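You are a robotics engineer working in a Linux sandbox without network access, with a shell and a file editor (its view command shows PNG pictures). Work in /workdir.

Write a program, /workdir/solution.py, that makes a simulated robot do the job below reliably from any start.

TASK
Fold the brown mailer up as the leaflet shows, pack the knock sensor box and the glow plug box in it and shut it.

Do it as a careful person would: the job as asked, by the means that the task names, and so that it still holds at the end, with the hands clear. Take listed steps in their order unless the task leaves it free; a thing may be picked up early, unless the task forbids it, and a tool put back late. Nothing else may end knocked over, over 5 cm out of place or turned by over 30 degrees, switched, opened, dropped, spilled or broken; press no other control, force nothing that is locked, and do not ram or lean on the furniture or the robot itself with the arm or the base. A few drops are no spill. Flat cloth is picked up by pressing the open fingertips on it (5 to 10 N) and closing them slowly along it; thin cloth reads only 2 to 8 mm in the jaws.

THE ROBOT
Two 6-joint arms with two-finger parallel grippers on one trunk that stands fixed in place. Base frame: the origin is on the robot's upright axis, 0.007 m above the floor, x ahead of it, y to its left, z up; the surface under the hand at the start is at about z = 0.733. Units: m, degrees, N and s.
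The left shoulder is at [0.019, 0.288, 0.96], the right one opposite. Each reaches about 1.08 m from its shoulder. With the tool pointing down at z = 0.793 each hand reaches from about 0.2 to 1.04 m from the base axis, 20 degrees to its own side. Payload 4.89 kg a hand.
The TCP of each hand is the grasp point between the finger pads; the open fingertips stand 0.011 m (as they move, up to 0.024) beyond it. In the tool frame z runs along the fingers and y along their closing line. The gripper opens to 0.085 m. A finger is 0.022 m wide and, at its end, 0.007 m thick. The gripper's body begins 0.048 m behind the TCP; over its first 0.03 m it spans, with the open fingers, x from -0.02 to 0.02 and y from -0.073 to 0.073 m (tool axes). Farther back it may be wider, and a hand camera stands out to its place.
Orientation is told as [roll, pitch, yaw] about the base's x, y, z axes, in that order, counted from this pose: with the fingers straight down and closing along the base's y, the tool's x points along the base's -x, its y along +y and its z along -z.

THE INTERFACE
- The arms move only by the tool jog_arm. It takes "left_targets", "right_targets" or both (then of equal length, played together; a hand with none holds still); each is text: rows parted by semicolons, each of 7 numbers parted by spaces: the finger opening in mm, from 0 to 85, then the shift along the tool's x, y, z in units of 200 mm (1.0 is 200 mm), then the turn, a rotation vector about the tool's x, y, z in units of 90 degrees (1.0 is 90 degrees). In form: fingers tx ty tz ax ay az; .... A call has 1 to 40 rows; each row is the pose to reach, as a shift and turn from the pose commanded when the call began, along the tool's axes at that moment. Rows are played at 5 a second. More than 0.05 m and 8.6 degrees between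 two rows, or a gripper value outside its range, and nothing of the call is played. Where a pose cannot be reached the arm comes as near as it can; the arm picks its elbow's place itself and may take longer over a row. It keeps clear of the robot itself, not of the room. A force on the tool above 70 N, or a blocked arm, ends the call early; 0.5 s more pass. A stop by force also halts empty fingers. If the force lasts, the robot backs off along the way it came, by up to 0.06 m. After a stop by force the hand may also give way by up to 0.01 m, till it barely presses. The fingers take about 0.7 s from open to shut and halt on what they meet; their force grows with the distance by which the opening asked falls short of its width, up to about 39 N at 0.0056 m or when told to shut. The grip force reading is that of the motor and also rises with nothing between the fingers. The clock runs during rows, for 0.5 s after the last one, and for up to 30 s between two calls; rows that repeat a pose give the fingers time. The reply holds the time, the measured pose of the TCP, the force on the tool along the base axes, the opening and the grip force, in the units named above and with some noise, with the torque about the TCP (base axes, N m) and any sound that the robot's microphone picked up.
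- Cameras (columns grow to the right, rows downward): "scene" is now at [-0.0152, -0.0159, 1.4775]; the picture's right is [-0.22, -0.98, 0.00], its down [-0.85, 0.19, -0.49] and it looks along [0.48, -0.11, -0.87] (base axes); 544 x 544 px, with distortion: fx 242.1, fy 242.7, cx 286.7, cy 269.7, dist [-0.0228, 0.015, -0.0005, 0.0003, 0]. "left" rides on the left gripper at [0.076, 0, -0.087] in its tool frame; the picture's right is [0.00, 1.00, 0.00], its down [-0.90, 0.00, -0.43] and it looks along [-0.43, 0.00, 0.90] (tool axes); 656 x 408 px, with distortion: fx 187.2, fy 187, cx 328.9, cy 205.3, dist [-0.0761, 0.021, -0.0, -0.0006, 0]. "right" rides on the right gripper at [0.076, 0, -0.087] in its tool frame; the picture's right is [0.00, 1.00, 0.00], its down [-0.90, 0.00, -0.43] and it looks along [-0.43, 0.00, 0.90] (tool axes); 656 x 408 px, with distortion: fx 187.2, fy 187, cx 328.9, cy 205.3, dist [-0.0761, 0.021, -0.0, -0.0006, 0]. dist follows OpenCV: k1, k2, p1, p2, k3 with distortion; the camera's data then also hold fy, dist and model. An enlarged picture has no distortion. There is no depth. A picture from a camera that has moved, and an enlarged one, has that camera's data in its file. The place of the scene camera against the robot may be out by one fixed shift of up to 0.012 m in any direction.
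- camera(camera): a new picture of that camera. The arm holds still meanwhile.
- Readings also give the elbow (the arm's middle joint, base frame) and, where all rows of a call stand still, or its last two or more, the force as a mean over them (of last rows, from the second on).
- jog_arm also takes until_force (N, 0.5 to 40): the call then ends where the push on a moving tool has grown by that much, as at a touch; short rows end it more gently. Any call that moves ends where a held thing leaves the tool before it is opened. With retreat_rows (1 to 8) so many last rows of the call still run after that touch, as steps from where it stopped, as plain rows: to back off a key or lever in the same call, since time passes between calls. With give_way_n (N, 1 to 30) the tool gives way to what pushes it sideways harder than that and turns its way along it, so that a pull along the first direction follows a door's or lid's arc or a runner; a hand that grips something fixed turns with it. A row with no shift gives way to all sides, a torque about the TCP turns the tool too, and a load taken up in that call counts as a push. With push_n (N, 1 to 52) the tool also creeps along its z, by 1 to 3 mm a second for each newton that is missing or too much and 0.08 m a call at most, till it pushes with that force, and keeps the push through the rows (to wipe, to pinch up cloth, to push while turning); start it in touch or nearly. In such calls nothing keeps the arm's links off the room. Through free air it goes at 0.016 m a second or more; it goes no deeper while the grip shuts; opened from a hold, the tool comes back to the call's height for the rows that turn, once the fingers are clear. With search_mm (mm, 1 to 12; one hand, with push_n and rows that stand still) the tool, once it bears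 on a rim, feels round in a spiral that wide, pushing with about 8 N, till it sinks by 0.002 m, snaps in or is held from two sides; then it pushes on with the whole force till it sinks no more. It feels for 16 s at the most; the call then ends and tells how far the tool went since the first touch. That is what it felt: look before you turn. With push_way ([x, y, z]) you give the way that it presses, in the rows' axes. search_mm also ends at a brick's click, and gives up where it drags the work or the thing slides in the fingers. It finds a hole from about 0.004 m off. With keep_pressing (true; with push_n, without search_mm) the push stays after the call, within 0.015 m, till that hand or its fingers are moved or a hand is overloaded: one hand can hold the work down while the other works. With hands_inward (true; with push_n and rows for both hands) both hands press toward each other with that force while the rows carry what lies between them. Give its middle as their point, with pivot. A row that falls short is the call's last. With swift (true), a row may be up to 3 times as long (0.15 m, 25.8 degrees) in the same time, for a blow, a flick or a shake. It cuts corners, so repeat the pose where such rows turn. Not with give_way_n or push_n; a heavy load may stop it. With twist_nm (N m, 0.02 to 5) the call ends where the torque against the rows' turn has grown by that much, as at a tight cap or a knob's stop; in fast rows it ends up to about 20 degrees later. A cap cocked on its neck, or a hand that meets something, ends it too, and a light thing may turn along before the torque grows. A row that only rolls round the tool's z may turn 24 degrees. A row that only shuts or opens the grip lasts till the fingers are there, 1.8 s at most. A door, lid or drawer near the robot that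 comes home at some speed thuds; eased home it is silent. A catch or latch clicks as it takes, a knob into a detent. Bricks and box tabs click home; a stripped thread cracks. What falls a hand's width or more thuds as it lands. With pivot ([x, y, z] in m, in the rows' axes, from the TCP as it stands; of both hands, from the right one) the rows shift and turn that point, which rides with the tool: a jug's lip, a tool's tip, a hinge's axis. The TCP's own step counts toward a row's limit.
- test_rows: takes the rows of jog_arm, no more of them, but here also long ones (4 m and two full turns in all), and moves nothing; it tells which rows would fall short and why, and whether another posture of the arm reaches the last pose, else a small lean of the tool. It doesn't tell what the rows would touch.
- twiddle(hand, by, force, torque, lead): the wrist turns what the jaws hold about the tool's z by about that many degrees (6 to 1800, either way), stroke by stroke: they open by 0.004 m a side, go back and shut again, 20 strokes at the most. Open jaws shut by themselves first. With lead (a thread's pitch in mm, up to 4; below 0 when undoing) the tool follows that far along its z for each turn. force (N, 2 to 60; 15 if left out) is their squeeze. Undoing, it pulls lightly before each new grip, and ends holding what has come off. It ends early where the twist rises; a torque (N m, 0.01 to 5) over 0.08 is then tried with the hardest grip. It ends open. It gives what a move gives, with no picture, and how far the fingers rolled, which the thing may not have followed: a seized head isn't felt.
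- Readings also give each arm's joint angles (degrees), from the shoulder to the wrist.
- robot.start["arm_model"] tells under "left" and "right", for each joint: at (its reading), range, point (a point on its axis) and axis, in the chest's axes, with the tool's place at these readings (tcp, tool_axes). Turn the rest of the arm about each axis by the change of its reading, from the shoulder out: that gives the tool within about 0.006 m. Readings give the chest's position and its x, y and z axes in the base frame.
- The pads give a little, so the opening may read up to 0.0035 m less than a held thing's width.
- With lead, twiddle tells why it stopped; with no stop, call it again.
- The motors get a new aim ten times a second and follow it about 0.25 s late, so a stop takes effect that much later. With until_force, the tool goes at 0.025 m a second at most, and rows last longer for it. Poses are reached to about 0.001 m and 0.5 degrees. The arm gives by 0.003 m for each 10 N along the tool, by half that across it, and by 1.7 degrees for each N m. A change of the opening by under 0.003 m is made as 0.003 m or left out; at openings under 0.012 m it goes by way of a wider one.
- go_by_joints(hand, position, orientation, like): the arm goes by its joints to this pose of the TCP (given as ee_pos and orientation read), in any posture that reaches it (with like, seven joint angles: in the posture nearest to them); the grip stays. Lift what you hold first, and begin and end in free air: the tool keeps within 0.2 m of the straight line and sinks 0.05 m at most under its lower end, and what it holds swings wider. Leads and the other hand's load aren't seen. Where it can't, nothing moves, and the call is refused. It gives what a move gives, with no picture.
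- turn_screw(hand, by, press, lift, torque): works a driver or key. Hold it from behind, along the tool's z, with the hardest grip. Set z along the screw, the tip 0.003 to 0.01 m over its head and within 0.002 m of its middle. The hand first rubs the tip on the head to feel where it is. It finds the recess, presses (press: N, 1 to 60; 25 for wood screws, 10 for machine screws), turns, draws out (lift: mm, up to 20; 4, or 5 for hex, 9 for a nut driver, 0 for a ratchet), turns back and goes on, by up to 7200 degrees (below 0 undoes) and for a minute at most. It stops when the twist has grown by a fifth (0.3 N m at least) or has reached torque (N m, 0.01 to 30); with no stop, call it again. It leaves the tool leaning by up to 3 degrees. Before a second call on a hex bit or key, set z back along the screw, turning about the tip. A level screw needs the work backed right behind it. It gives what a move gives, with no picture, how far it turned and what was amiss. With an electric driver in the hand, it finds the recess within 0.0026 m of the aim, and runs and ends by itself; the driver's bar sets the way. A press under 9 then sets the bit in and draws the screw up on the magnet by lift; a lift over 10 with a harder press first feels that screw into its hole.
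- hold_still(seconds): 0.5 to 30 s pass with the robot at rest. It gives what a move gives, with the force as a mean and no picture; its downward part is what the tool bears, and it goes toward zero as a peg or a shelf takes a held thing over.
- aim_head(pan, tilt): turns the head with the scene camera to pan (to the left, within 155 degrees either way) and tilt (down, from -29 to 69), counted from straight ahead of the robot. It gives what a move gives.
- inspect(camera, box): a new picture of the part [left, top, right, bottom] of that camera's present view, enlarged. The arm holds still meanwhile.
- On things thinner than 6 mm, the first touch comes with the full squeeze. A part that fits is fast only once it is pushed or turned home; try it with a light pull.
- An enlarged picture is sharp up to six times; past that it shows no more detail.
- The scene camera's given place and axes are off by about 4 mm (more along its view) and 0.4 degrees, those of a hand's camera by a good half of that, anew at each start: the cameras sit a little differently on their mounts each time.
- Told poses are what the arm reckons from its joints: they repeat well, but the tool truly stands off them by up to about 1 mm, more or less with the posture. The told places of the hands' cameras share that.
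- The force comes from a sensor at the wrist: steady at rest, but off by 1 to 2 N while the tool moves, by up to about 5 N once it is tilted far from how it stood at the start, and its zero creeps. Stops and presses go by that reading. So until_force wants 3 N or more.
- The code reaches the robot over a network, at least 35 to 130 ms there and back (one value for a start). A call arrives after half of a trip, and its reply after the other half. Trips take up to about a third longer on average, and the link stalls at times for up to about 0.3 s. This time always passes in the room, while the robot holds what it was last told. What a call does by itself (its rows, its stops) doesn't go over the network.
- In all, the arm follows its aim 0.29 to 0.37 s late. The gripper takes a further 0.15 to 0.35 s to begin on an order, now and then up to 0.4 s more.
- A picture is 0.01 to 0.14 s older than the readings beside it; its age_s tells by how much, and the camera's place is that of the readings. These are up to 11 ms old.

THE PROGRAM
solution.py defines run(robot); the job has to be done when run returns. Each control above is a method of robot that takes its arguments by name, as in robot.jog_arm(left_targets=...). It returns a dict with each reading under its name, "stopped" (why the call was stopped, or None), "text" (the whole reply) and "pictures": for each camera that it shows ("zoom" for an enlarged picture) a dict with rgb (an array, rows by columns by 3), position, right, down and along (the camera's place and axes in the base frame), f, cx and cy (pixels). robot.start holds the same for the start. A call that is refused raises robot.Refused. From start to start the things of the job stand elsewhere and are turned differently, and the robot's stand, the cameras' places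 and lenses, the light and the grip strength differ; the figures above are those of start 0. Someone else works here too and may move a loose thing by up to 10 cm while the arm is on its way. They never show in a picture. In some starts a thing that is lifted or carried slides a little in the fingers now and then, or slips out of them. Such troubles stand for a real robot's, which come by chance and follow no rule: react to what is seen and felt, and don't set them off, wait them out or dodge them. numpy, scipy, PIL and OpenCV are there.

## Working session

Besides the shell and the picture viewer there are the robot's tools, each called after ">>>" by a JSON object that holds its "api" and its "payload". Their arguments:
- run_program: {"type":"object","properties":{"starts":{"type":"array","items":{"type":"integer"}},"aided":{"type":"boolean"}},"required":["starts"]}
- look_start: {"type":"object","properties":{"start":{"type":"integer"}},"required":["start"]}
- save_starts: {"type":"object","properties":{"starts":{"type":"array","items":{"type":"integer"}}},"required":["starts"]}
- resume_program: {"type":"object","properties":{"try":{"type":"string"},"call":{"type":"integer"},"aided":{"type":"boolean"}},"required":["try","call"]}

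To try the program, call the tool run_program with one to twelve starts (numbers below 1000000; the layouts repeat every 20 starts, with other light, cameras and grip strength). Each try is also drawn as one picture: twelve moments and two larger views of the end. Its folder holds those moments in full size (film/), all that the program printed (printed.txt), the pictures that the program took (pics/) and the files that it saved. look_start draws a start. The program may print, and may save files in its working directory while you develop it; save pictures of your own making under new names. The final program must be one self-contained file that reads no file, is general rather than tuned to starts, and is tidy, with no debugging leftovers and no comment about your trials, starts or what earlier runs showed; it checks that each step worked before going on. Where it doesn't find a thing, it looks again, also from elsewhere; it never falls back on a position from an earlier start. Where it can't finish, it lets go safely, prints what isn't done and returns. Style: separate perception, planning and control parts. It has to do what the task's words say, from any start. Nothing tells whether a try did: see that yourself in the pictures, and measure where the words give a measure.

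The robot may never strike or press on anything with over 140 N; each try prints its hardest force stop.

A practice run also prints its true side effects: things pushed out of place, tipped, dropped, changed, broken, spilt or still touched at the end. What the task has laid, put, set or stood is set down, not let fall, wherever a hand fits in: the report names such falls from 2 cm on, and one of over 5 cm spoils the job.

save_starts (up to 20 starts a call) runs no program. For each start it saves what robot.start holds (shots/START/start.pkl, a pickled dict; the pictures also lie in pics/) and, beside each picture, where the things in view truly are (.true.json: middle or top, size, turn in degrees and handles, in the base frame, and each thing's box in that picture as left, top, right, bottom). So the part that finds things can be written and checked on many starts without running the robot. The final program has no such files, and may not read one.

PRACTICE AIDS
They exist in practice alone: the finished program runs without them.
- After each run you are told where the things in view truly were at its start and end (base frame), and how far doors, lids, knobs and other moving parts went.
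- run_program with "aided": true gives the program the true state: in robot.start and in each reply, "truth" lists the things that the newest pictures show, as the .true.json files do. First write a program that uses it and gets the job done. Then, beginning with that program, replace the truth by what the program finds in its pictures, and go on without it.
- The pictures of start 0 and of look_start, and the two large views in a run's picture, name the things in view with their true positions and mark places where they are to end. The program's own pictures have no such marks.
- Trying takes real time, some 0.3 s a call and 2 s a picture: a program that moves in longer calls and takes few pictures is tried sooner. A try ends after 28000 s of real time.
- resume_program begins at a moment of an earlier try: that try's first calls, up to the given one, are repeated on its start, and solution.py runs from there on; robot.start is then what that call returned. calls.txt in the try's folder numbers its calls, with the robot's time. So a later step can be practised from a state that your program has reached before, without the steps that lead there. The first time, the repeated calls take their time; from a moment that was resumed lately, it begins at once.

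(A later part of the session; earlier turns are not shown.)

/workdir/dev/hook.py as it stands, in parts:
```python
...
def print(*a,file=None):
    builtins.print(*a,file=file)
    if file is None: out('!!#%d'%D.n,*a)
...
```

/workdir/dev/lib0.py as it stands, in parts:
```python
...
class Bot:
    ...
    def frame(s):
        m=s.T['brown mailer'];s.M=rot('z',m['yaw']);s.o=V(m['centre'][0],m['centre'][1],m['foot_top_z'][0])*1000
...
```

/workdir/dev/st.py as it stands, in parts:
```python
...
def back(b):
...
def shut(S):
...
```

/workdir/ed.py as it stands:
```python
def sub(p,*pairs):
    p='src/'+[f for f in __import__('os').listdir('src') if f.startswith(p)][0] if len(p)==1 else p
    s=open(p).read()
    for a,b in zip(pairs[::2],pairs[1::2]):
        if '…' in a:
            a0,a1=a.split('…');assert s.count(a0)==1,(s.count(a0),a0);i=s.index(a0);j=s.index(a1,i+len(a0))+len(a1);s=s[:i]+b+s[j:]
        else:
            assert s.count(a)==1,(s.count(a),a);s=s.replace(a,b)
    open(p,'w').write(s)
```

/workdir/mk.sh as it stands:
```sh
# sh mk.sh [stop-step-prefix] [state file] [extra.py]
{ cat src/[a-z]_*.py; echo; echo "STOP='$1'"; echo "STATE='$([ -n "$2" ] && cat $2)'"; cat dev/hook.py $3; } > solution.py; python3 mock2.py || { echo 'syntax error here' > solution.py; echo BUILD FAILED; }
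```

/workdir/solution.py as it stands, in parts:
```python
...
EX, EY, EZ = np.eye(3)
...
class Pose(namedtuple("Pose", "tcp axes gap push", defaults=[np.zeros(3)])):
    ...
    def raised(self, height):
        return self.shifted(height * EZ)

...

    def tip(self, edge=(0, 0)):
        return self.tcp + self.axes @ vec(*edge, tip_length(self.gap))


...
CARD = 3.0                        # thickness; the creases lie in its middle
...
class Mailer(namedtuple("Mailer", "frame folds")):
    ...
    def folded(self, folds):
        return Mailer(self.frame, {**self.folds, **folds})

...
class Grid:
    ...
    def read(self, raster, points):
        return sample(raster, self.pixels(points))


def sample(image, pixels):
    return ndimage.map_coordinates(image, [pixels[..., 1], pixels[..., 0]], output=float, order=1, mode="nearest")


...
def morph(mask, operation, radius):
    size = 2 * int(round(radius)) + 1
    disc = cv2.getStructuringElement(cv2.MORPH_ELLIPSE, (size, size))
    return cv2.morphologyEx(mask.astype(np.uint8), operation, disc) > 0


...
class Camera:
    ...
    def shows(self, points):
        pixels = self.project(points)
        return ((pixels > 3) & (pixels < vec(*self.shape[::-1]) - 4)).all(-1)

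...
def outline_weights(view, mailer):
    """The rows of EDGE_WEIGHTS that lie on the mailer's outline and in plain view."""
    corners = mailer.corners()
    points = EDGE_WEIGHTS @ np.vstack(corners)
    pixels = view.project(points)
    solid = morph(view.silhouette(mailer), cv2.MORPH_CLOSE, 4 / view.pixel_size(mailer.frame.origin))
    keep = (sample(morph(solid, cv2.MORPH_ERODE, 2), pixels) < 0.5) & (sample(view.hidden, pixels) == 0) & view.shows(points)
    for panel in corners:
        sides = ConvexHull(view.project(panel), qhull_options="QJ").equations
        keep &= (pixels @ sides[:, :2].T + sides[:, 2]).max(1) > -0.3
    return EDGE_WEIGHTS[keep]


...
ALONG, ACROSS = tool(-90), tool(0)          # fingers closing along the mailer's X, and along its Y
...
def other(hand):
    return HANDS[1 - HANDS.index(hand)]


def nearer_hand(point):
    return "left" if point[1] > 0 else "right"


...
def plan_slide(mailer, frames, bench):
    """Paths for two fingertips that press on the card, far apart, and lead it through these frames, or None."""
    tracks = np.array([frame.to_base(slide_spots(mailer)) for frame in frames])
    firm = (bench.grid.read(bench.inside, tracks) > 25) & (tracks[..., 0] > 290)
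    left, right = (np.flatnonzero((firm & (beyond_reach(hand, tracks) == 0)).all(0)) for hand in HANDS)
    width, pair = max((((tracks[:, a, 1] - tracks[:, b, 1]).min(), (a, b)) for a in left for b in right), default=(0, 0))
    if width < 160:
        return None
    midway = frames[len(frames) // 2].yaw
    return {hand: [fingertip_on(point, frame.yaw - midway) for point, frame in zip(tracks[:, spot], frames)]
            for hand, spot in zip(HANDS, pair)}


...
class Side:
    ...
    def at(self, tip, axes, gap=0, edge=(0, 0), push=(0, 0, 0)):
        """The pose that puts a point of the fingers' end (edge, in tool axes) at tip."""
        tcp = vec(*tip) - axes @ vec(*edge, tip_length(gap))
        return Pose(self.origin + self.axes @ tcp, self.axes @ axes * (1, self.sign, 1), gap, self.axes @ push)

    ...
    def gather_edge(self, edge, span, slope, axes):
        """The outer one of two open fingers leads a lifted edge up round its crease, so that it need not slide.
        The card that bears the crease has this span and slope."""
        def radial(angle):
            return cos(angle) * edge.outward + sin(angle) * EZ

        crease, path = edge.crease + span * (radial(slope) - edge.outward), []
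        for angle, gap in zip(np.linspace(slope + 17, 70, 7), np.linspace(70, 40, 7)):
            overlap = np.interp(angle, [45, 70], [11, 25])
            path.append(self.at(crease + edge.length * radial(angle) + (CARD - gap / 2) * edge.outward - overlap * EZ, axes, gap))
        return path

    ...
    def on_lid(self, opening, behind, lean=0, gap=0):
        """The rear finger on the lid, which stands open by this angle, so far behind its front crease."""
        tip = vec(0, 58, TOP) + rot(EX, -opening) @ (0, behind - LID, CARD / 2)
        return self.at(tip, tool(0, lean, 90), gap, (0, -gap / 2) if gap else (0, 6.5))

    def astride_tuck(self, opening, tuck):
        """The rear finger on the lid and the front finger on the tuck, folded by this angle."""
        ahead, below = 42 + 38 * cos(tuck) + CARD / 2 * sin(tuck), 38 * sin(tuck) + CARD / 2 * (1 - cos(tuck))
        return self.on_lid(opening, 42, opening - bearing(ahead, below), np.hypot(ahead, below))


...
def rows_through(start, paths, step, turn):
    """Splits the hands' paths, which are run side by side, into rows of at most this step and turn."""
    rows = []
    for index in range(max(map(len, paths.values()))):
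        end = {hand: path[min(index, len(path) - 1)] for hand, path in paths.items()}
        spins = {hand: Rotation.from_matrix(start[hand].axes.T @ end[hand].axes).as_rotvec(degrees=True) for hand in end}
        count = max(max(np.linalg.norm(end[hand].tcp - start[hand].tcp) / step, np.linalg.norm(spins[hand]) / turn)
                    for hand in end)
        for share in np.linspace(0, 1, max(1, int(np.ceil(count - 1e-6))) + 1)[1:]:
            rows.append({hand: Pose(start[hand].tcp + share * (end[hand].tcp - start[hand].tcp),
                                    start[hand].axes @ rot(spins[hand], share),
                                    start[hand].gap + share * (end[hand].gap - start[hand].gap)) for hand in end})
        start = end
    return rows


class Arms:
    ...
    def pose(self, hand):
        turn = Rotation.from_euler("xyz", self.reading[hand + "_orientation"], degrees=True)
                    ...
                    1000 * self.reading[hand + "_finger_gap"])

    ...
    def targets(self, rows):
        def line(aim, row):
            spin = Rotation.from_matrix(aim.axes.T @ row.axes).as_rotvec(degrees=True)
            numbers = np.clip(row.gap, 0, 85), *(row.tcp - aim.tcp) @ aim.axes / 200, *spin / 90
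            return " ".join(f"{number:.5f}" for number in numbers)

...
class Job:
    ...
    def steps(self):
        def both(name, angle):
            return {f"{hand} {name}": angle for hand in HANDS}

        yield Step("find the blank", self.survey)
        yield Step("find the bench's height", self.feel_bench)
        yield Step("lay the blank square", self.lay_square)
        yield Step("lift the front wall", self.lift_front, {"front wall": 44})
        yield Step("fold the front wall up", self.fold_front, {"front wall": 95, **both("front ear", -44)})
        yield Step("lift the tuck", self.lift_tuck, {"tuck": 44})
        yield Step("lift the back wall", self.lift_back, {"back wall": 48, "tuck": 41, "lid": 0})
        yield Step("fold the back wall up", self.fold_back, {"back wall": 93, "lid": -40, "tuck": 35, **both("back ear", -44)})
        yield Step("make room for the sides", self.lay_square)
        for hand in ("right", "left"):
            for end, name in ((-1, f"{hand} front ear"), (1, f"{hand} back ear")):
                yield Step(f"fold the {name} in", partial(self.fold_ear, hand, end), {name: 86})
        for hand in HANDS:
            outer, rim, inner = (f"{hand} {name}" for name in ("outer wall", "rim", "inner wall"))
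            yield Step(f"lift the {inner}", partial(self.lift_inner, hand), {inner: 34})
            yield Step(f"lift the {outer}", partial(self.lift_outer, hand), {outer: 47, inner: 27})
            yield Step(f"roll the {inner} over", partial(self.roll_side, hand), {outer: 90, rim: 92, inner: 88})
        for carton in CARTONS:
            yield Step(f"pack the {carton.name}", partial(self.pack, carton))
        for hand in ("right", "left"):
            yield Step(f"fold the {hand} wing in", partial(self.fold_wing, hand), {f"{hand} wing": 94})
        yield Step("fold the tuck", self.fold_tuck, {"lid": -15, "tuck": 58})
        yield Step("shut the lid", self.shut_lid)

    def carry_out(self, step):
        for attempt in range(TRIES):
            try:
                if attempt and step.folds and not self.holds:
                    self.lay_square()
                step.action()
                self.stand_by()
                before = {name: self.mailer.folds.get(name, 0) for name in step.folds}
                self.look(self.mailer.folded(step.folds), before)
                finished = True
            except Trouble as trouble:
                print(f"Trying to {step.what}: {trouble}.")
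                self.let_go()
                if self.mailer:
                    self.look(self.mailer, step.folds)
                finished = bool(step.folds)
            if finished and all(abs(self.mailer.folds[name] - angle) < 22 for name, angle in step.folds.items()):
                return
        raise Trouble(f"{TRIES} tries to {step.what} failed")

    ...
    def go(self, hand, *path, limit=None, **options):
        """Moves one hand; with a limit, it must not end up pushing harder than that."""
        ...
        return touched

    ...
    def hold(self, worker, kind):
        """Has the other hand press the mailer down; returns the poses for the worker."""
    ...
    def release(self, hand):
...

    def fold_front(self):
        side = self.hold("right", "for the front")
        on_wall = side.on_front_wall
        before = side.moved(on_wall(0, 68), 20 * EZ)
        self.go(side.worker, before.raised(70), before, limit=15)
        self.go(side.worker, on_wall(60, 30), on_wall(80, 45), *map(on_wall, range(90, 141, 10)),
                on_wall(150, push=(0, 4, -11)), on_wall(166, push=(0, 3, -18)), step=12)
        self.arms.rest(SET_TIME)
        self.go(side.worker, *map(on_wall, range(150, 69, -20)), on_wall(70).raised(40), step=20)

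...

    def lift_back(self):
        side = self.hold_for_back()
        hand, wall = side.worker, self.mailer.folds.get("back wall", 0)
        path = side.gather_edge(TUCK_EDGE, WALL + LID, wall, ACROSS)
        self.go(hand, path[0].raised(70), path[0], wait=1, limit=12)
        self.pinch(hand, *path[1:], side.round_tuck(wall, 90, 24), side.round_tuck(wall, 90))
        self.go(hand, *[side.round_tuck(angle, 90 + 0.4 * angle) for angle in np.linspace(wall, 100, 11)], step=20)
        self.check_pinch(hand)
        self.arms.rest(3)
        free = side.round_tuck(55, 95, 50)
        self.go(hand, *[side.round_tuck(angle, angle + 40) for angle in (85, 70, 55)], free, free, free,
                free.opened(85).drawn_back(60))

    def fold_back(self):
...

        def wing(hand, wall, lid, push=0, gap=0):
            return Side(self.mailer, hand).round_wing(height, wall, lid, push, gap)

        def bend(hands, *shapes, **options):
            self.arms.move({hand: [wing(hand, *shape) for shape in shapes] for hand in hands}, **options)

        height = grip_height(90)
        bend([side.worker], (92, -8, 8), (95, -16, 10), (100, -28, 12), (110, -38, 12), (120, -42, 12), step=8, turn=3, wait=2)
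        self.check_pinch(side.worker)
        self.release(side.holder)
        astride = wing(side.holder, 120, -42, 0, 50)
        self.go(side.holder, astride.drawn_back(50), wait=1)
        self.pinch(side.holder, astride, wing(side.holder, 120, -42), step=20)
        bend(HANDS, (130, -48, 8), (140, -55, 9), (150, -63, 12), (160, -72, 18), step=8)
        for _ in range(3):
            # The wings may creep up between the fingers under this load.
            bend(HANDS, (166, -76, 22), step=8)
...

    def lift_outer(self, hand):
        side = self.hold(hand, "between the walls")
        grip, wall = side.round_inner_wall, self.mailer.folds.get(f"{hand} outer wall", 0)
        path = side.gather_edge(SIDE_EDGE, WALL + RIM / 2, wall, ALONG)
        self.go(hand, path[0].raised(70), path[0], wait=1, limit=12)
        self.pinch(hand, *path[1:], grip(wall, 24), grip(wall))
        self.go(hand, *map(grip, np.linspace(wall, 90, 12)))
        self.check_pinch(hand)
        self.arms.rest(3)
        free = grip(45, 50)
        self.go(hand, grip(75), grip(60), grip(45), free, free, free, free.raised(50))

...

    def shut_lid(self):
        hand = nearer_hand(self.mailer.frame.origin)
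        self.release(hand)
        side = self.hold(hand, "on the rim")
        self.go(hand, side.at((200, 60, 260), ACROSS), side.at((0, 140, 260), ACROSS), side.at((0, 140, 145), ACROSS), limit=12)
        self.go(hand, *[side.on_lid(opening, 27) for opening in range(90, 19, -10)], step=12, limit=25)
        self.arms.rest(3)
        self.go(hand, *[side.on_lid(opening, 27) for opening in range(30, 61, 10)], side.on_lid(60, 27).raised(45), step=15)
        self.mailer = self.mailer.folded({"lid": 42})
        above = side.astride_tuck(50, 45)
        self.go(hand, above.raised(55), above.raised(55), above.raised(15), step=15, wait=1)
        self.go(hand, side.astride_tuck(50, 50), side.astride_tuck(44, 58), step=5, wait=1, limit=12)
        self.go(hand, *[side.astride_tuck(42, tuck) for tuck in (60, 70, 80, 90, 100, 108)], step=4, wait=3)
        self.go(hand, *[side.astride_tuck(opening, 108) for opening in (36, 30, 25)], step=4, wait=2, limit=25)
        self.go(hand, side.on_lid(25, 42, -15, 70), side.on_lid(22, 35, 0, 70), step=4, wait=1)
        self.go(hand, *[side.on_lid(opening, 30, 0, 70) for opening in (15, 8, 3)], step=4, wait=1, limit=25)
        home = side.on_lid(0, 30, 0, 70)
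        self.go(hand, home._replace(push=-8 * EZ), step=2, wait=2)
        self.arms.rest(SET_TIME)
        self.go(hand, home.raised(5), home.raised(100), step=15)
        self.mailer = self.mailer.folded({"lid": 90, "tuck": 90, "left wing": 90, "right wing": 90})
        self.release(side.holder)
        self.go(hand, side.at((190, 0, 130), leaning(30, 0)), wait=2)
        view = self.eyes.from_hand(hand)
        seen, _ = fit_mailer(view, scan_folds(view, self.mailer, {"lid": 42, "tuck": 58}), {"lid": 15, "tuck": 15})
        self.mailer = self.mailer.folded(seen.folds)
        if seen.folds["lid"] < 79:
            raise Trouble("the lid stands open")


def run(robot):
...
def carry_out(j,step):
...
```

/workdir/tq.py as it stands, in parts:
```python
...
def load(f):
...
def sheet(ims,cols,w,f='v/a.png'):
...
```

View /workdir/runs/056_start81/film.png

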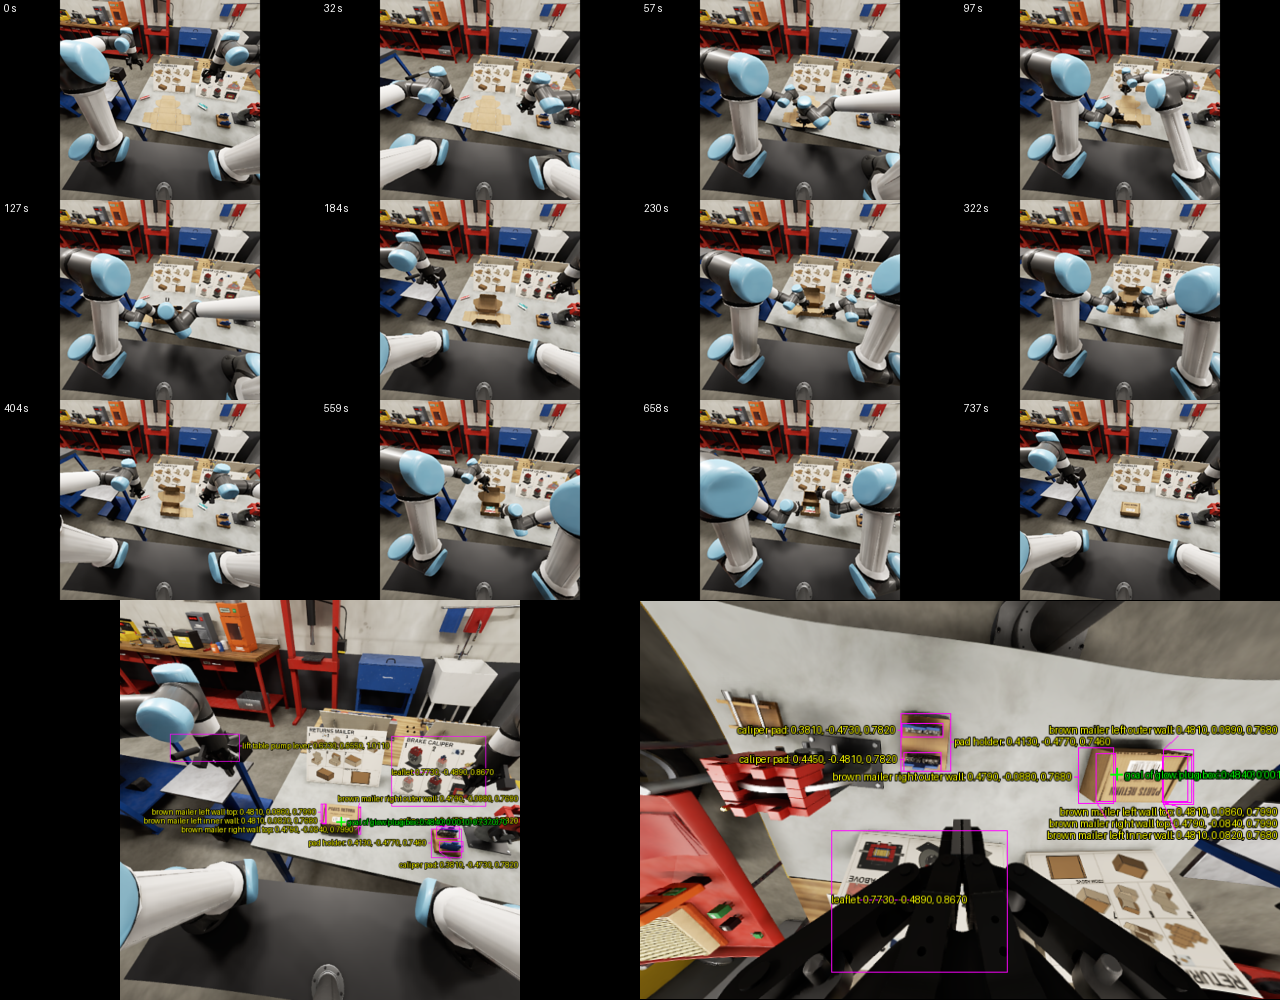

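>>> {"api": "resume_program", "payload": {"try": "056_start81", "call": 284, "aided": true}}

```text
start 81: the program ran to its end; ended at 737 s after 85 calls; force stops 0; side effects: none; picture: runs/057_start81/film.png
truly, at the start (base frame, m): brown mailer middle [0.396, 0.028, 0.736], turned -88.0 degrees; knock sensor box middle [0.561, -0.322, 0.743], turned -127.0 degrees; brown mailer inside top [0.4, 0.028, 0.737], turned -88.0 degrees; glow plug box middle [0.612, 0.285, 0.745], turned -60.0 degrees; lift table pump lever middle [0.633, 0.655, 1.011], turned to -0.0 degrees (shut 0.0, open 28.0); caliper pad middle [0.445, -0.481, 0.782], turned 83.0 degrees; leaflet middle [0.773, -0.489, 0.867], turned -97.0 degrees; brown mailer right inner wall middle [0.401, -0.161, 0.736], turned to 0.0 degrees (shut 90.0, open 0.0); brown mailer right lid wing middle [0.573, -0.067, 0.736], turned to 0.0 degrees (shut 90.0, open 0.0); brown mailer right back ear middle [0.486, -0.08, 0.736], turned to 0.0 degrees (shut 90.0, open 0.0); brown mailer left lid wing middle [0.567, 0.133, 0.736], turned to 0.0 degrees (shut 90.0, open 0.0); brown mailer right wall top middle [0.4, -0.127, 0.736], turned to 0.0 degrees (shut 90.0, open 0.0); lift table release valve middle [0.756, 0.678, 0.829], turned to -0.0 degrees (shut 0.0, open 90.0); caliper pad middle [0.381, -0.473, 0.782], turned -97.0 degrees; pad holder middle [0.413, -0.477, 0.746], turned -97.0 degrees; brown mailer right outer wall middle [0.399, -0.092, 0.736], turned to -0.0 degrees (shut 90.0, open 0.0)
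truly, at the end (base frame, m): brown mailer middle [0.477, 0.001, 0.736], turned -91.0 degrees; knock sensor box middle [0.493, 0.003, 0.746], turned -91.0 degrees; brown mailer inside top [0.481, 0.001, 0.737], turned -91.0 degrees; glow plug box middle [0.452, 0.004, 0.748], turned -92.0 degrees; caliper pad middle [0.445, -0.481, 0.782], turned 83.0 degrees; caliper pad middle [0.381, -0.473, 0.782], turned -97.0 degrees; lift table pump lever middle [0.633, 0.655, 1.011], turned to -0.0 degrees (shut 0.0, open 28.0); pad holder middle [0.413, -0.477, 0.746], turned -97.0 degrees; brown mailer left wall top middle [0.479, 0.086, 0.799], turned to 89.6 degrees (shut 90.0, open 0.0); brown mailer right wall top middle [0.475, -0.084, 0.799], turned to 89.5 degrees (shut 90.0, open 0.0); leaflet middle [0.773, -0.489, 0.867], turned -97.0 degrees; brown mailer left outer wall middle [0.479, 0.09, 0.768], turned to 89.6 degrees (shut 90.0, open 0.0); brown mailer left front ear middle [0.447, 0.087, 0.766], turned to 89.5 degrees (shut 90.0, open 0.0); brown mailer right outer wall middle [0.475, -0.087, 0.768], turned to 89.6 degrees (shut 90.0, open 0.0); brown mailer right front ear middle [0.444, -0.083, 0.766], turned to 89.5 degrees (shut 90.0, open 0.0); brown mailer left inner wall middle [0.479, 0.083, 0.768], turned to 89.8 degrees (shut 90.0, open 0.0)
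truly, parts that move: lift table pump lever turns from 0 (shut) to 28 (open) degrees: -0 at the start, -0 to -0 on the way, -0 at the end; brown mailer right inner wall turns from 90 (shut) to 0 (open) degrees: 0 at the start, 0 to 137.1 on the way, 89.9 at the end; brown mailer right lid wing turns from 90 (shut) to 0 (open) degrees: 0 at the start, -1.3 to 164.4 on the way, 96.7 at the end; brown mailer right back ear turns from 90 (shut) to 0 (open) degrees: 0 at the start, -78.8 to 147.2 on the way, 89.5 at the end; brown mailer left lid wing turns from 90 (shut) to 0 (open) degrees: 0 at the start, -0.3 to 163.7 on the way, 96.5 at the end; brown mailer right wall top turns from 90 (shut) to 0 (open) degrees: 0 at the start, -3.3 to 90.6 on the way, 89.5 at the end; lift table release valve turns from 0 (shut) to 90 (open) degrees: -0 at the start, -0 to -0 on the way, -0 at the end; brown mailer right outer wall turns from 90 (shut) to 0 (open) degrees: -0 at the start, -0 to 90.4 on the way, 89.6 at the end
The mailer is folded, packed and shut.
```

```bash
cd /workdir; grep -E "fold_wing|shut_lid|^#|!!" runs/057_*/all.txt | cut -c1-130; python3 - <<'EOF'
import sys;sys.path.insert(0,'.')
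from tq import *
ims=[]
d=load('runs/056_start81/p003.pkl');im=d['P']['rgb'][...,::-1];print(im.shape)
fs=sorted(glob.glob('runs/056_start81/p*.pkl'))
ims=[load(f)['P']['rgb'][...,::-1] for f in ['runs/056_start81/p006.pkl']+fs[-2:]]
sheet([im]+ims,2,700)
EOF
ls v | head -50
```

```text
  fold_wing #298 R(113 85 130.7)F(0 -0 2)
  fold_wing #299 R(120 53 130.8)F(0 2 2) rw=22 x=479 y=2
  fold_wing #300 R(95 22 129.5)F(2 1 2) rw=75
  fold_wing #301 R(62 23 130.3)F(3 -0 2) rw=129
  fold_wing #302 R(44 37 131.8)F(3 -1 2) rw=164
  fold_wing #304 R(168 26 158.7)F(0 0 3) rw=97
#285 fold right wing in t591 =97 q0.94 (0.5 -0.0 0.2|-0.2)
  fold_wing #322 L(-111 85 129.7)
  fold_wing #323 L(-119 51 130.1)F(1 2 -0) lw=26
  fold_wing #324 L(-94 22 130.3) lw=77
  fold_wing #325 L(-61 22 130.3)F(0 -2 -0) lw=128
  fold_wing #326 L(-44 35 131.7)F(1 -2 0) lw=164
  fold_wing #328 L(-166 23 158.5)F(2 -0 0) lw=97
#306 fold left wing in t642 =97 q0.98 (0.5 -0.5 0.2|-0.2)
#330 fold tuck t667 =-14,59 q1.00 (0.5 -0.4 0.2|-0.3)
  shut_lid #350 L(1 140 146.4)
  shut_lid #351 L(0 -12 95.1)F(0 1 2) bw=91 l=67
  shut_lid #353 L(0 24 182.6) l=35
  shut_lid #354 L(-0 -17 151.5)F(-0 2 0)
  shut_lid #355 L(0 -23 122.4) l=43 t=63
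  shut_lid #356 L(0 -16 108.3)g49.9F(1 -3 2) bw=90 l=52 t=105
  shut_lid #357 L(0 -26 84.4)g49.6F(2 -4 2) l=69
  shut_lid #358 L(0 -46 94.1) t=102
  shut_lid #359 L(-0 -56 70.5) l=85 t=94
  shut_lid #360 L(-0 -56 63.4)F(-0 1 2) l=91 t=88
  shut_lid #362 L(-1 -57 165.8) bw=91
  shut_lid #365 L(-189 2 129.5)F(2 -0 -0)
#341 shut lid t735  q0.99 (0.7 -0.3 0.2|-0.2) rw 90/97 lw 90/96
!!#368 The mailer is folded, packed and shut.
(544, 544, 3)
a.png
all.png
b.png
e1.png
```

```bash
cd /workdir && python3 - <<'EOF'
from ed import sub
sub('e', '(140, 150, 157, 163)', '(140, 150, 159)')
EOF
ls runs | head -8; ls runs/00[1-4]*/pics | head -40
```

```text
002_start1
003_start9
004_start9
005_start9
006_start9
007_start9
008_start9
009_start9
runs/002_start1/pics:
000_left.json
000_left.png
000_right.json
000_right.png
000_scene.json
000_scene.png
001_zoom.json
001_zoom.png
002_zoom.json
002_zoom.png
003_zoom.json
003_zoom.png
004_zoom.json
004_zoom.png
005_zoom.json
005_zoom.png
006_zoom.json
006_zoom.png
007_zoom.json
007_zoom.png
008_zoom.json
008_zoom.png

runs/003_start9/pics:
000_left.json
000_left.png
000_right.json
000_right.png
000_scene.json
000_scene.png
005_left.json
005_left.png
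006_zoom.json
006_zoom.png
008_left.json
008_left.png
009_zoom.json
009_zoom.png
012_left.json
```

```bash
cd /workdir && python3 - <<'EOF'
import sys;sys.path.insert(0,'.')
from tq import *
sheet([cv2.imread(f) for f in sorted(glob.glob('runs/002_start1/pics/00[1-8]_zoom.png'))[:6]],3,500)
EOF
```

```text
(no output)
```

View /workdir/v/a.png

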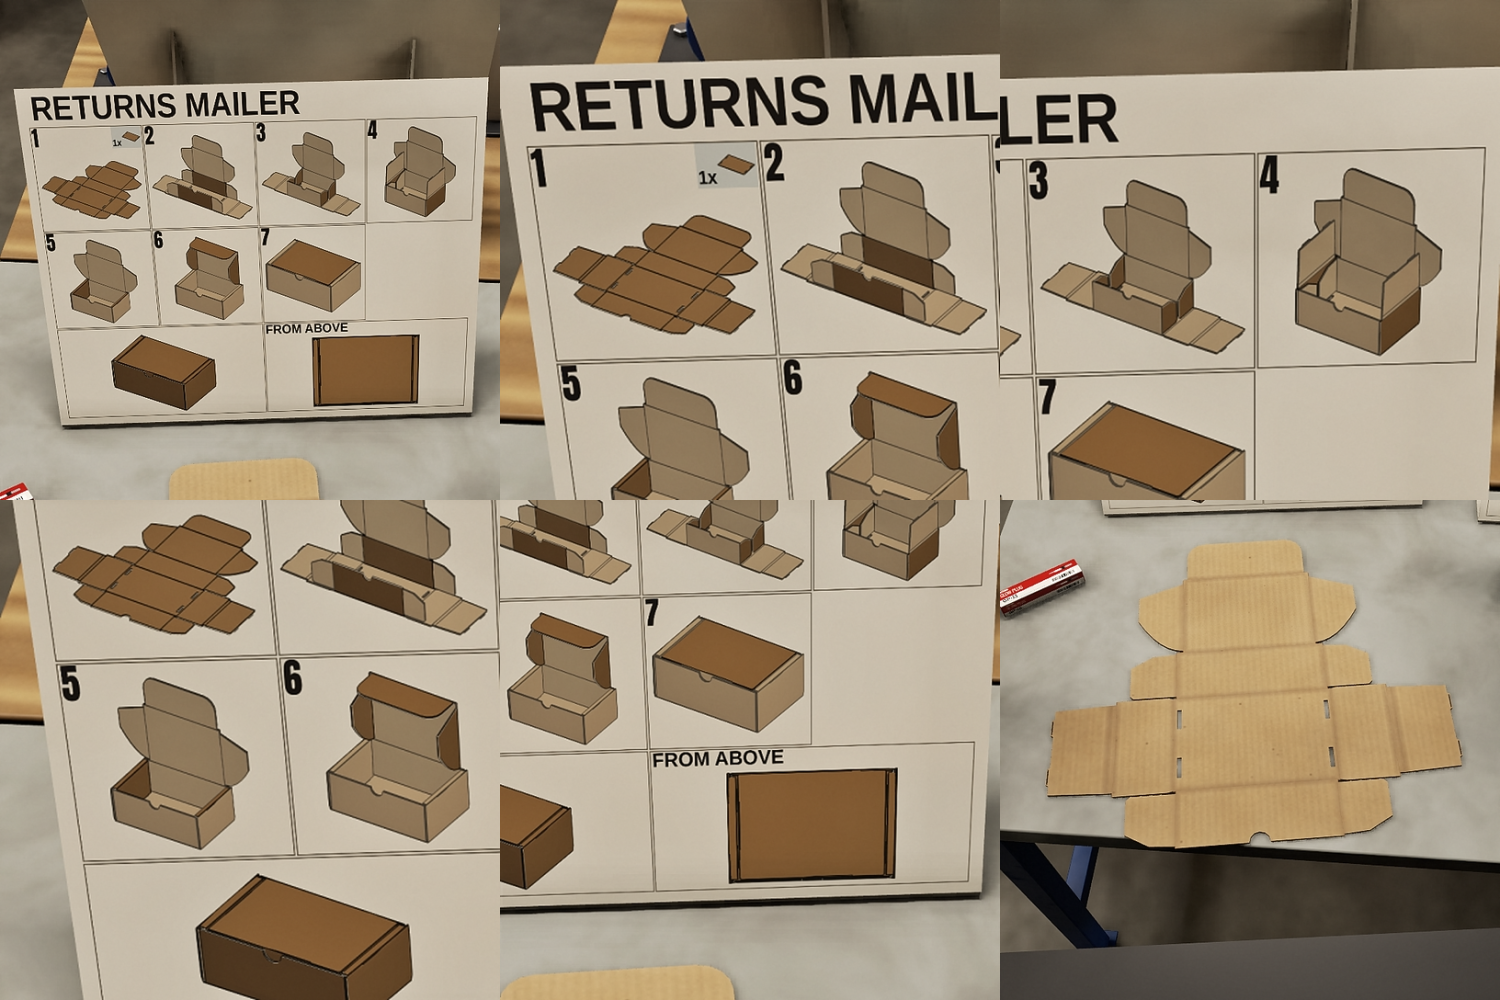

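```bash
cd /workdir && cat src/[a-z]_*.py > solution.py && python3 -m pyflakes solution.py 2>&1 | head; awk 'length>120{print FILENAME": "FNR": "length}' src/*.py; python3 - <<'EOF'
import re,ast
s=open('solution.py').read();t=ast.parse(s)
names=[n.name for n in ast.walk(t) if isinstance(n,(ast.FunctionDef,ast.ClassDef))]+re.findall(r'\b[A-Z][A-Z_]{2,}\b',s)
print([n for n in set(names) if len(re.findall(r'\b'+n+r'\b',s))<2])
for n in ast.walk(t):
    if isinstance(n,ast.FunctionDef):
        used={x.id for x in ast.walk(n) if isinstance(x,ast.Name) and isinstance(x.ctx,ast.Load)}
        st={x.id for x in ast.walk(n) if isinstance(x,ast.Name) and isinstance(x.ctx,ast.Store)}|{a.arg for a in n.args.args}
        if st-used-{'_','self'}: print(n.name,st-used-{'_','self'})
print(len(s.splitlines()))
EOF
grep -n -i -E "truth|open\(|start [0-9]|trial|debug" solution.py; cat mock2.py | head -40
```

```text
python3.13: No module named pyflakes
src/b_perception.py: 181: 125
src/c_planning.py: 116: 121
src/c_planning.py: 205: 130
src/d_arms.py: 12: 121
src/e_job.py: 35: 127
src/e_job.py: 400: 127
src/e_job.py: 514: 128
src/e_job.py: 517: 124
['MORPH_ELLIPSE', 'TM_CCORR', 'MORPH_GRADIENT', 'MORPH_ERODE', 'MULTILINE', 'INTER_LINEAR', 'MORPH_DILATE']
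1576
import pickle,glob,os,time
from mock import Mock
exec(''.join(open(f).read() for f in sorted(glob.glob('src/[a-z]_*.py'))));compile(open('solution.py').read(),'s','exec')
def load(n):
    d=pickle.load(open('runs/039_start28/p%03d.pkl'%n,'rb'));d['P']['rgb']=cv2.imdecode(d['P']['rgb'],1);return View(d['P'],d['sph'])
V={n:load(n) for n in(2,3,4,5,8)};m=Mock(8);_j=m.jog_arm
def jog(**k):
    r=_j(**k)
    for h in HANDS:
        if round(r[h+'_finger_gap']*1000) in(42,21): r[h+'_finger_gap']+=.0025
    return dict(r,stopped=None,text='heard: click')
m.jog_arm=jog
Eyes.overview=lambda s,z:V[2];Eyes.from_hand=lambda s,h:V[8];Eyes.follow=lambda s,m,o:m
Eyes.zoom=lambda s,p,margin=0:V[3] if len(p)>1 else V[4] if p[0,1]<0 else V[5]
Arms.press=lambda s,p:s.move({h:[q.raised(0)] for h,q in p.items()});Job.pick=lambda s,side,c,f:side.round_carton(c,f,c.width-3);Job.is_packed=lambda s,c,v:True
_c=Job.carry_out
def c(j,s):
    t=time.time();_c(j,s)
    if time.time()-t>1.5: print(s.what,'%.1fs'%(time.time()-t))
    if s.what=='fold the tuck': globals().update(fit_mailer=lambda v,m,*a,**k:(m,1),scan_folds=lambda v,m,*a,**k:m)
Job.carry_out=c;run(m);print('mock',round(m.st['time_s']))
```

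```bash
cd /workdir && python3 - <<'EOF'
from ed import sub
sub('b', '''    keep = (sample(morph(solid, cv2.MORPH_ERODE, 2), pixels) < 0.5) & (sample(view.hidden, pixels) == 0) & view.shows(points)
''', '''    inner = morph(solid, cv2.MORPH_ERODE, 2)
    keep = view.shows(points) & (sample(inner, pixels) < 0.5) & (sample(view.hidden, pixels) == 0)
''')
sub('c', '''    width, pair = max((((tracks[:, a, 1] - tracks[:, b, 1]).min(), (a, b)) for a in left for b in right), default=(0, 0))
''', '''    pairs = [((tracks[:, a, 1] - tracks[:, b, 1]).min(), (a, b)) for a in left for b in right]
    width, pair = max(pairs, default=(0, None))
''', '''            path.append(self.at(crease + edge.length * radial(angle) + (CARD - gap / 2) * edge.outward - overlap * EZ, axes, gap))
''', '''            tip = crease + edge.length * radial(angle) + (CARD - gap / 2) * edge.outward - overlap * EZ
            path.append(self.at(tip, axes, gap))
''')
sub('d', '''        spins = {hand: Rotation.from_matrix(start[hand].axes.T @ end[hand].axes).as_rotvec(degrees=True) for hand in end}
''', '''        spins = {hand: start[hand].spin_to(end[hand]) for hand in end}
''', '''            spin = Rotation.from_matrix(aim.axes.T @ row.axes).as_rotvec(degrees=True)
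            numbers = np.clip(row.gap, 0, 85), *(row.tcp - aim.tcp) @ aim.axes / 200, *spin / 90
''', '''            numbers = np.clip(row.gap, 0, 85), *(row.tcp - aim.tcp) @ aim.axes / 200, *aim.spin_to(row) / 90
''')
sub('a', '''    def tip(self, edge=(0, 0)):''', '''    def spin_to(self, other):
        """The rotation vector, in the tool's axes, that leads to another pose."""
        return Rotation.from_matrix(self.axes.T @ other.axes).as_rotvec(degrees=True)

    def tip(self, edge=(0, 0)):''')
sub('e', '''self.fold_back, {"back wall": 93,''', '''self.fold_back,
                   {"back wall": 93,''',
'''(120, -42, 12), step=8, turn=3, wait=2)''', '''(120, -42, 12),
             step=8, turn=3, wait=2)''',
'''    def carry_out(self, step):
''', '''    def carry_out(self, step):
        """Repeats a step till the mailer is seen to have the folds that it should leave."""
''',
'''    def fold_front(self):
''', '''    def fold_front(self):
        """Pushes the lifted front wall far over, so that it springs back to upright."""
''',
'''    def lift_back(self):
''', '''    def lift_back(self):
        """Raises the back wall and the lid by the tuck."""
''',
'''    def lift_outer(self, hand):
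''', '''    def lift_outer(self, hand):
        """Raises an outer wall by its inner wall."""
''',
'''    def shut_lid(self):
        hand = nearer_hand(self.mailer.frame.origin)
        self.release(hand)
        side = self.hold(hand, "on the rim")
        self.go(hand, side.at((200, 60, 260), ACROSS), side.at((0, 140, 260), ACROSS), side.at((0, 140, 145), ACROSS), limit=12)
''', '''    def tip_lid(self, side):
        """Pushes the lid forward from behind, till it stays half shut."""
        hand = side.worker
        self.go(hand, *[side.at(tip, ACROSS) for tip in ((200, 60, 260), (0, 140, 260), (0, 140, 145))], limit=12)
''',
'''        self.go(hand, *[side.on_lid(opening, 27) for opening in range(30, 61, 10)], side.on_lid(60, 27).raised(45), step=15)
        self.mailer = self.mailer.folded({"lid": 42})
        above = side.astride_tuck(50, 45)
''', '''        back = [side.on_lid(opening, 27) for opening in range(30, 61, 10)]
        self.go(hand, *back, back[-1].raised(45), step=15)
        self.mailer = self.mailer.folded({"lid": 42})

    def tuck_in(self, side):
        """Leads the tuck in behind the front wall and presses the lid home."""
        hand, above = side.worker, side.astride_tuck(50, 45)
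''',
'''"right wing": 90})
        self.release(side.holder)
''', '''"right wing": 90})

    def shut_lid(self):
        hand = nearer_hand(self.mailer.frame.origin)
        self.release(hand)
        side = self.hold(hand, "on the rim")
        self.tip_lid(side)
        self.tuck_in(side)
        self.release(side.holder)
''')
EOF
sh mk.sh && cat src/[a-z]_*.py > solution.py && python3 -c "import ast;ast.parse(open('/workdir/solution.py').read())" && cp -r src dev/src058 && cp solution.py dev/final058.py && md5sum solution.py
```

```text
The mailer is folded, packed and shut.
mock 597
7512c60fb891157e6ecab72312d514b2  solution.py
```

>>> {"api": "run_program", "payload": {"starts": [100,101,102,103,104,105,106,107,108,109]}}

```text
start 100: the program ran to its end; ended at 772 s after 400 calls; force stops 0; side effects: none; picture: runs/058_start100/film.png
truly, at the start (base frame, m): brown mailer middle [0.509, -0.042, 0.746], turned -157.0 degrees; knock sensor box middle [0.483, -0.344, 0.753], turned -44.0 degrees; brown mailer inside top [0.511, -0.046, 0.747], turned -157.0 degrees; glow plug box middle [0.629, 0.207, 0.755], turned 34.0 degrees; brown mailer left front ear middle [0.577, 0.08, 0.746], turned to -0.0 degrees (shut 90.0, open 0.0); brown mailer front wall middle [0.475, 0.039, 0.746], turned to 0.0 degrees (shut 90.0, open 0.0); brown mailer tuck flap middle [0.608, -0.279, 0.746], turned to -0.0 degrees (shut 90.0, open 0.0); brown mailer left outer wall middle [0.62, 0.004, 0.746], turned to -0.0 degrees (shut 90.0, open 0.0); caliper pad middle [0.575, -0.578, 0.792], turned 87.0 degrees; brown mailer left wall top middle [0.652, 0.018, 0.746], turned to 0.0 degrees (shut 90.0, open 0.0); brown mailer left inner wall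 middle [0.684, 0.031, 0.746], turned to 0.0 degrees (shut 90.0, open 0.0); caliper pad middle [0.512, -0.574, 0.792], turned -93.0 degrees; pad holder middle [0.543, -0.576, 0.756], turned -93.0 degrees; brown mailer right front ear middle [0.374, -0.004, 0.746], turned to -0.0 degrees (shut 90.0, open 0.0); leaflet middle [0.903, -0.567, 0.877], turned -93.0 degrees; brown mailer lid middle [0.576, -0.203, 0.746], turned to -0.0 degrees (shut 90.0, open 0.0)
truly, at the end (base frame, m): brown mailer middle [0.506, -0.1, 0.746], turned -90.0 degrees; knock sensor box middle [0.521, -0.101, 0.756], turned 90.0 degrees; brown mailer inside top [0.51, -0.1, 0.747], turned -90.0 degrees; glow plug box middle [0.481, -0.101, 0.758], turned -91.0 degrees; lift table pump lever middle [0.697, 0.567, 1.02], turned to -0.0 degrees (shut 0.0, open 28.0); brown mailer right wall top middle [0.505, -0.185, 0.809], turned to 90.7 degrees (shut 90.0, open 0.0); caliper pad middle [0.512, -0.574, 0.792], turned -93.0 degrees; brown mailer right front ear middle [0.473, -0.185, 0.776], turned to 89.5 degrees (shut 90.0, open 0.0); brown mailer right outer wall middle [0.505, -0.189, 0.777], turned to 89.6 degrees (shut 90.0, open 0.0); caliper pad middle [0.575, -0.578, 0.792], turned 87.0 degrees; brown mailer right lid wing middle [0.506, -0.177, 0.783], turned to 90.4 degrees (shut 90.0, open 0.0); brown mailer right inner wall middle [0.505, -0.182, 0.778], turned to 88.7 degrees (shut 90.0, open 0.0); pad holder middle [0.543, -0.576, 0.756], turned -93.0 degrees; brown mailer right back ear middle [0.536, -0.185, 0.775], turned to 89.5 degrees (shut 90.0, open 0.0); brown mailer lid middle [0.506, -0.1, 0.806], turned to 91.3 degrees (shut 90.0, open 0.0); brown mailer front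 wall middle [0.449, -0.1, 0.777], turned to 89.3 degrees (shut 90.0, open 0.0)
truly, parts that move: brown mailer left front ear turns from 90 (shut) to 0 (open) degrees: -0 at the start, -78.9 to 151.9 on the way, 89.5 at the end; brown mailer front wall turns from 90 (shut) to 0 (open) degrees: 0 at the start, 0 to 162 on the way, 89.3 at the end; brown mailer tuck flap turns from 90 (shut) to 0 (open) degrees: -0 at the start, -0 to 105.9 on the way, 88.3 at the end; brown mailer left outer wall turns from 90 (shut) to 0 (open) degrees: -0 at the start, -0 to 90.4 on the way, 89.6 at the end; brown mailer left wall top turns from 90 (shut) to 0 (open) degrees: 0 at the start, -2.1 to 92.6 on the way, 91.3 at the end; brown mailer left inner wall turns from 90 (shut) to 0 (open) degrees: 0 at the start, 0 to 138.8 on the way, 88 at the end; brown mailer right front ear turns from 90 (shut) to 0 (open) degrees: -0 at the start, -78.9 to 146.7 on the way, 89.5 at the end; brown mailer lid turns from 90 (shut) to 0 (open) degrees: -0 at the start, -75.7 to 91.3 on the way, 91.3 at the end
The mailer is folded, packed and shut.

start 101: the program ran to its end; ended at 721 s after 363 calls; force stops 0; side effects: none; picture: runs/058_start101/film.png
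truly, at the start (base frame, m): brown mailer middle [0.396, 0.028, 0.736], turned -88.0 degrees; knock sensor box middle [0.561, -0.322, 0.743], turned -127.0 degrees; brown mailer inside top [0.4, 0.028, 0.737], turned -88.0 degrees; glow plug box middle [0.612, 0.285, 0.745], turned -60.0 degrees; lift table pump lever middle [0.633, 0.655, 1.01], turned to -0.0 degrees (shut 0.0, open 28.0); leaflet middle [0.832, 0.009, 0.867], turned -90.0 degrees; brown mailer right lid wing middle [0.573, -0.067, 0.736], turned to 0.0 degrees (shut 90.0, open 0.0); leaflet middle [0.773, -0.489, 0.867], turned -97.0 degrees; lift table release valve middle [0.756, 0.678, 0.829], turned to -0.0 degrees (shut 0.0, open 90.0); brown mailer right back ear middle [0.486, -0.08, 0.736], turned to 0.0 degrees (shut 90.0, open 0.0); brown mailer tuck flap middle [0.653, 0.036, 0.736], turned to -0.0 degrees (shut 90.0, open 0.0); brown mailer lid middle [0.57, 0.033, 0.736], turned to -0.0 degrees (shut 90.0, open 0.0); brown mailer right inner wall middle [0.401, -0.161, 0.736], turned to 0.0 degrees (shut 90.0, open 0.0); brown mailer left lid wing middle [0.567, 0.133, 0.736], turned to 0.0 degrees (shut 90.0, open 0.0); brown mailer right wall top middle [0.4, -0.127, 0.736], turned to 0.0 degrees (shut 90.0, open 0.0); brown mailer right outer wall middle [0.399, -0.092, 0.736], turned to -0.0 degrees (shut 90.0, open 0.0)
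truly, at the end (base frame, m): brown mailer middle [0.476, 0.001, 0.736], turned -90.0 degrees; knock sensor box middle [0.491, 0.002, 0.746], turned -90.0 degrees; brown mailer inside top [0.48, 0.001, 0.737], turned -90.0 degrees; glow plug box middle [0.451, 0.001, 0.748], turned -90.0 degrees; caliper pad middle [0.445, -0.481, 0.782], turned 83.0 degrees; caliper pad middle [0.381, -0.473, 0.782], turned -97.0 degrees; lift table pump lever middle [0.633, 0.655, 1.01], turned to -0.0 degrees (shut 0.0, open 28.0); pad holder middle [0.413, -0.477, 0.746], turned -97.0 degrees; brown mailer left wall top middle [0.476, 0.087, 0.799], turned to 91.3 degrees (shut 90.0, open 0.0); brown mailer right wall top middle [0.476, -0.084, 0.799], turned to 91.0 degrees (shut 90.0, open 0.0); leaflet middle [0.773, -0.489, 0.867], turned -97.0 degrees; brown mailer left outer wall middle [0.476, 0.09, 0.767], turned to 89.6 degrees (shut 90.0, open 0.0); brown mailer left front ear middle [0.444, 0.086, 0.766], turned to 89.5 degrees (shut 90.0, open 0.0); brown mailer right outer wall middle [0.476, -0.087, 0.767], turned to 89.6 degrees (shut 90.0, open 0.0); brown mailer right front ear middle [0.444, -0.084, 0.766], turned to 89.5 degrees (shut 90.0, open 0.0); brown mailer left inner wall middle [0.476, 0.083, 0.768], turned to 88.0 degrees (shut 90.0, open 0.0)
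truly, parts that move: lift table pump lever turns from 0 (shut) to 28 (open) degrees: -0 at the start, -0 to -0 on the way, -0 at the end; brown mailer right lid wing turns from 90 (shut) to 0 (open) degrees: 0 at the start, -1.1 to 156.3 on the way, 92 at the end; lift table release valve turns from 0 (shut) to 90 (open) degrees: -0 at the start, -0 to -0 on the way, -0 at the end; brown mailer right back ear turns from 90 (shut) to 0 (open) degrees: 0 at the start, -78.8 to 148.5 on the way, 89.5 at the end; brown mailer tuck flap turns from 90 (shut) to 0 (open) degrees: -0 at the start, -0.1 to 108.2 on the way, 88.3 at the end; brown mailer lid turns from 90 (shut) to 0 (open) degrees: -0 at the start, -76.2 to 91.2 on the way, 91.2 at the end; brown mailer right inner wall turns from 90 (shut) to 0 (open) degrees: 0 at the start, 0 to 136.7 on the way, 88.4 at the end; brown mailer left lid wing turns from 90 (shut) to 0 (open) degrees: 0 at the start, 0 to 161.8 on the way, 95.7 at the end
The mailer is folded, packed and shut.

start 102: the program ran to its end; ended at 779 s after 400 calls; force stops 0; side effects: none; picture: runs/058_start102/film.png
truly, at the start (base frame, m): brown mailer middle [0.435, -0.027, 0.736], turned -122.0 degrees; knock sensor box middle [0.472, -0.336, 0.743], turned -69.0 degrees; brown mailer inside top [0.438, -0.029, 0.737], turned -122.0 degrees; glow plug box middle [0.497, 0.257, 0.745], turned 68.0 degrees; brown mailer left inner wall middle [0.536, 0.133, 0.736], turned to 0.0 degrees (shut 90.0, open 0.0); brown mailer left wall top middle [0.517, 0.104, 0.736], turned to 0.0 degrees (shut 90.0, open 0.0); brown mailer left outer wall middle [0.499, 0.075, 0.736], turned to -0.0 degrees (shut 90.0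, open 0.0); brown mailer left back ear middle [0.567, 0.02, 0.736], turned to 0.0 degrees (shut 90.0, open 0.0); leaflet middle [0.8, -0.446, 0.867], turned -89.0 degrees; brown mailer left front ear middle [0.42, 0.112, 0.736], turned to -0.0 degrees (shut 90.0, open 0.0); brown mailer left lid wing middle [0.636, -0.036, 0.736], turned to 0.0 degrees (shut 90.0, open 0.0); caliper pad middle [0.474, -0.481, 0.782], turned 91.0 degrees; leaflet middle [0.806, 0.0, 0.867], turned -90.0 degrees; brown mailer back wall middle [0.509, -0.074, 0.736], turned to -0.0 degrees (shut 90.0, open 0.0); brown mailer front wall middle [0.36, 0.02, 0.736], turned to 0.0 degrees (shut 90.0, open 0.0); caliper pad middle [0.41, -0.481, 0.782], turned -89.0 degrees
truly, at the end (base frame, m): brown mailer middle [0.461, -0.001, 0.736], turned -90.0 degrees; knock sensor box middle [0.479, -0.001, 0.746], turned -90.0 degrees; brown mailer inside top [0.465, -0.001, 0.737], turned -90.0 degrees; glow plug box middle [0.438, 0.001, 0.748], turned 92.0 degrees; lift table pump lever middle [0.513, 0.67, 1.011], turned to -0.0 degrees (shut 0.0, open 28.0); caliper pad middle [0.41, -0.481, 0.782], turned -89.0 degrees; caliper pad middle [0.474, -0.481, 0.782], turned 91.0 degrees; pad holder middle [0.442, -0.481, 0.746], turned -89.0 degrees; brown mailer right wall top middle [0.462, -0.086, 0.799], turned to 88.9 degrees (shut 90.0, open 0.0); brown mailer left wall top middle [0.461, 0.084, 0.799], turned to 90.2 degrees (shut 90.0, open 0.0); brown mailer right outer wall middle [0.462, -0.089, 0.768], turned to 89.6 degrees (shut 90.0, open 0.0); brown mailer left outer wall middle [0.461, 0.088, 0.768], turned to 89.6 degrees (shut 90.0, open 0.0); brown mailer right front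 ear middle [0.43, -0.086, 0.766], turned to 89.5 degrees (shut 90.0, open 0.0); brown mailer left front ear middle [0.429, 0.084, 0.766], turned to 89.5 degrees (shut 90.0, open 0.0); brown mailer right inner wall middle [0.462, -0.082, 0.768], turned to 90.5 degrees (shut 90.0, open 0.0); lift table release valve middle [0.632, 0.709, 0.829], turned to -0.0 degrees (shut 0.0, open 90.0)
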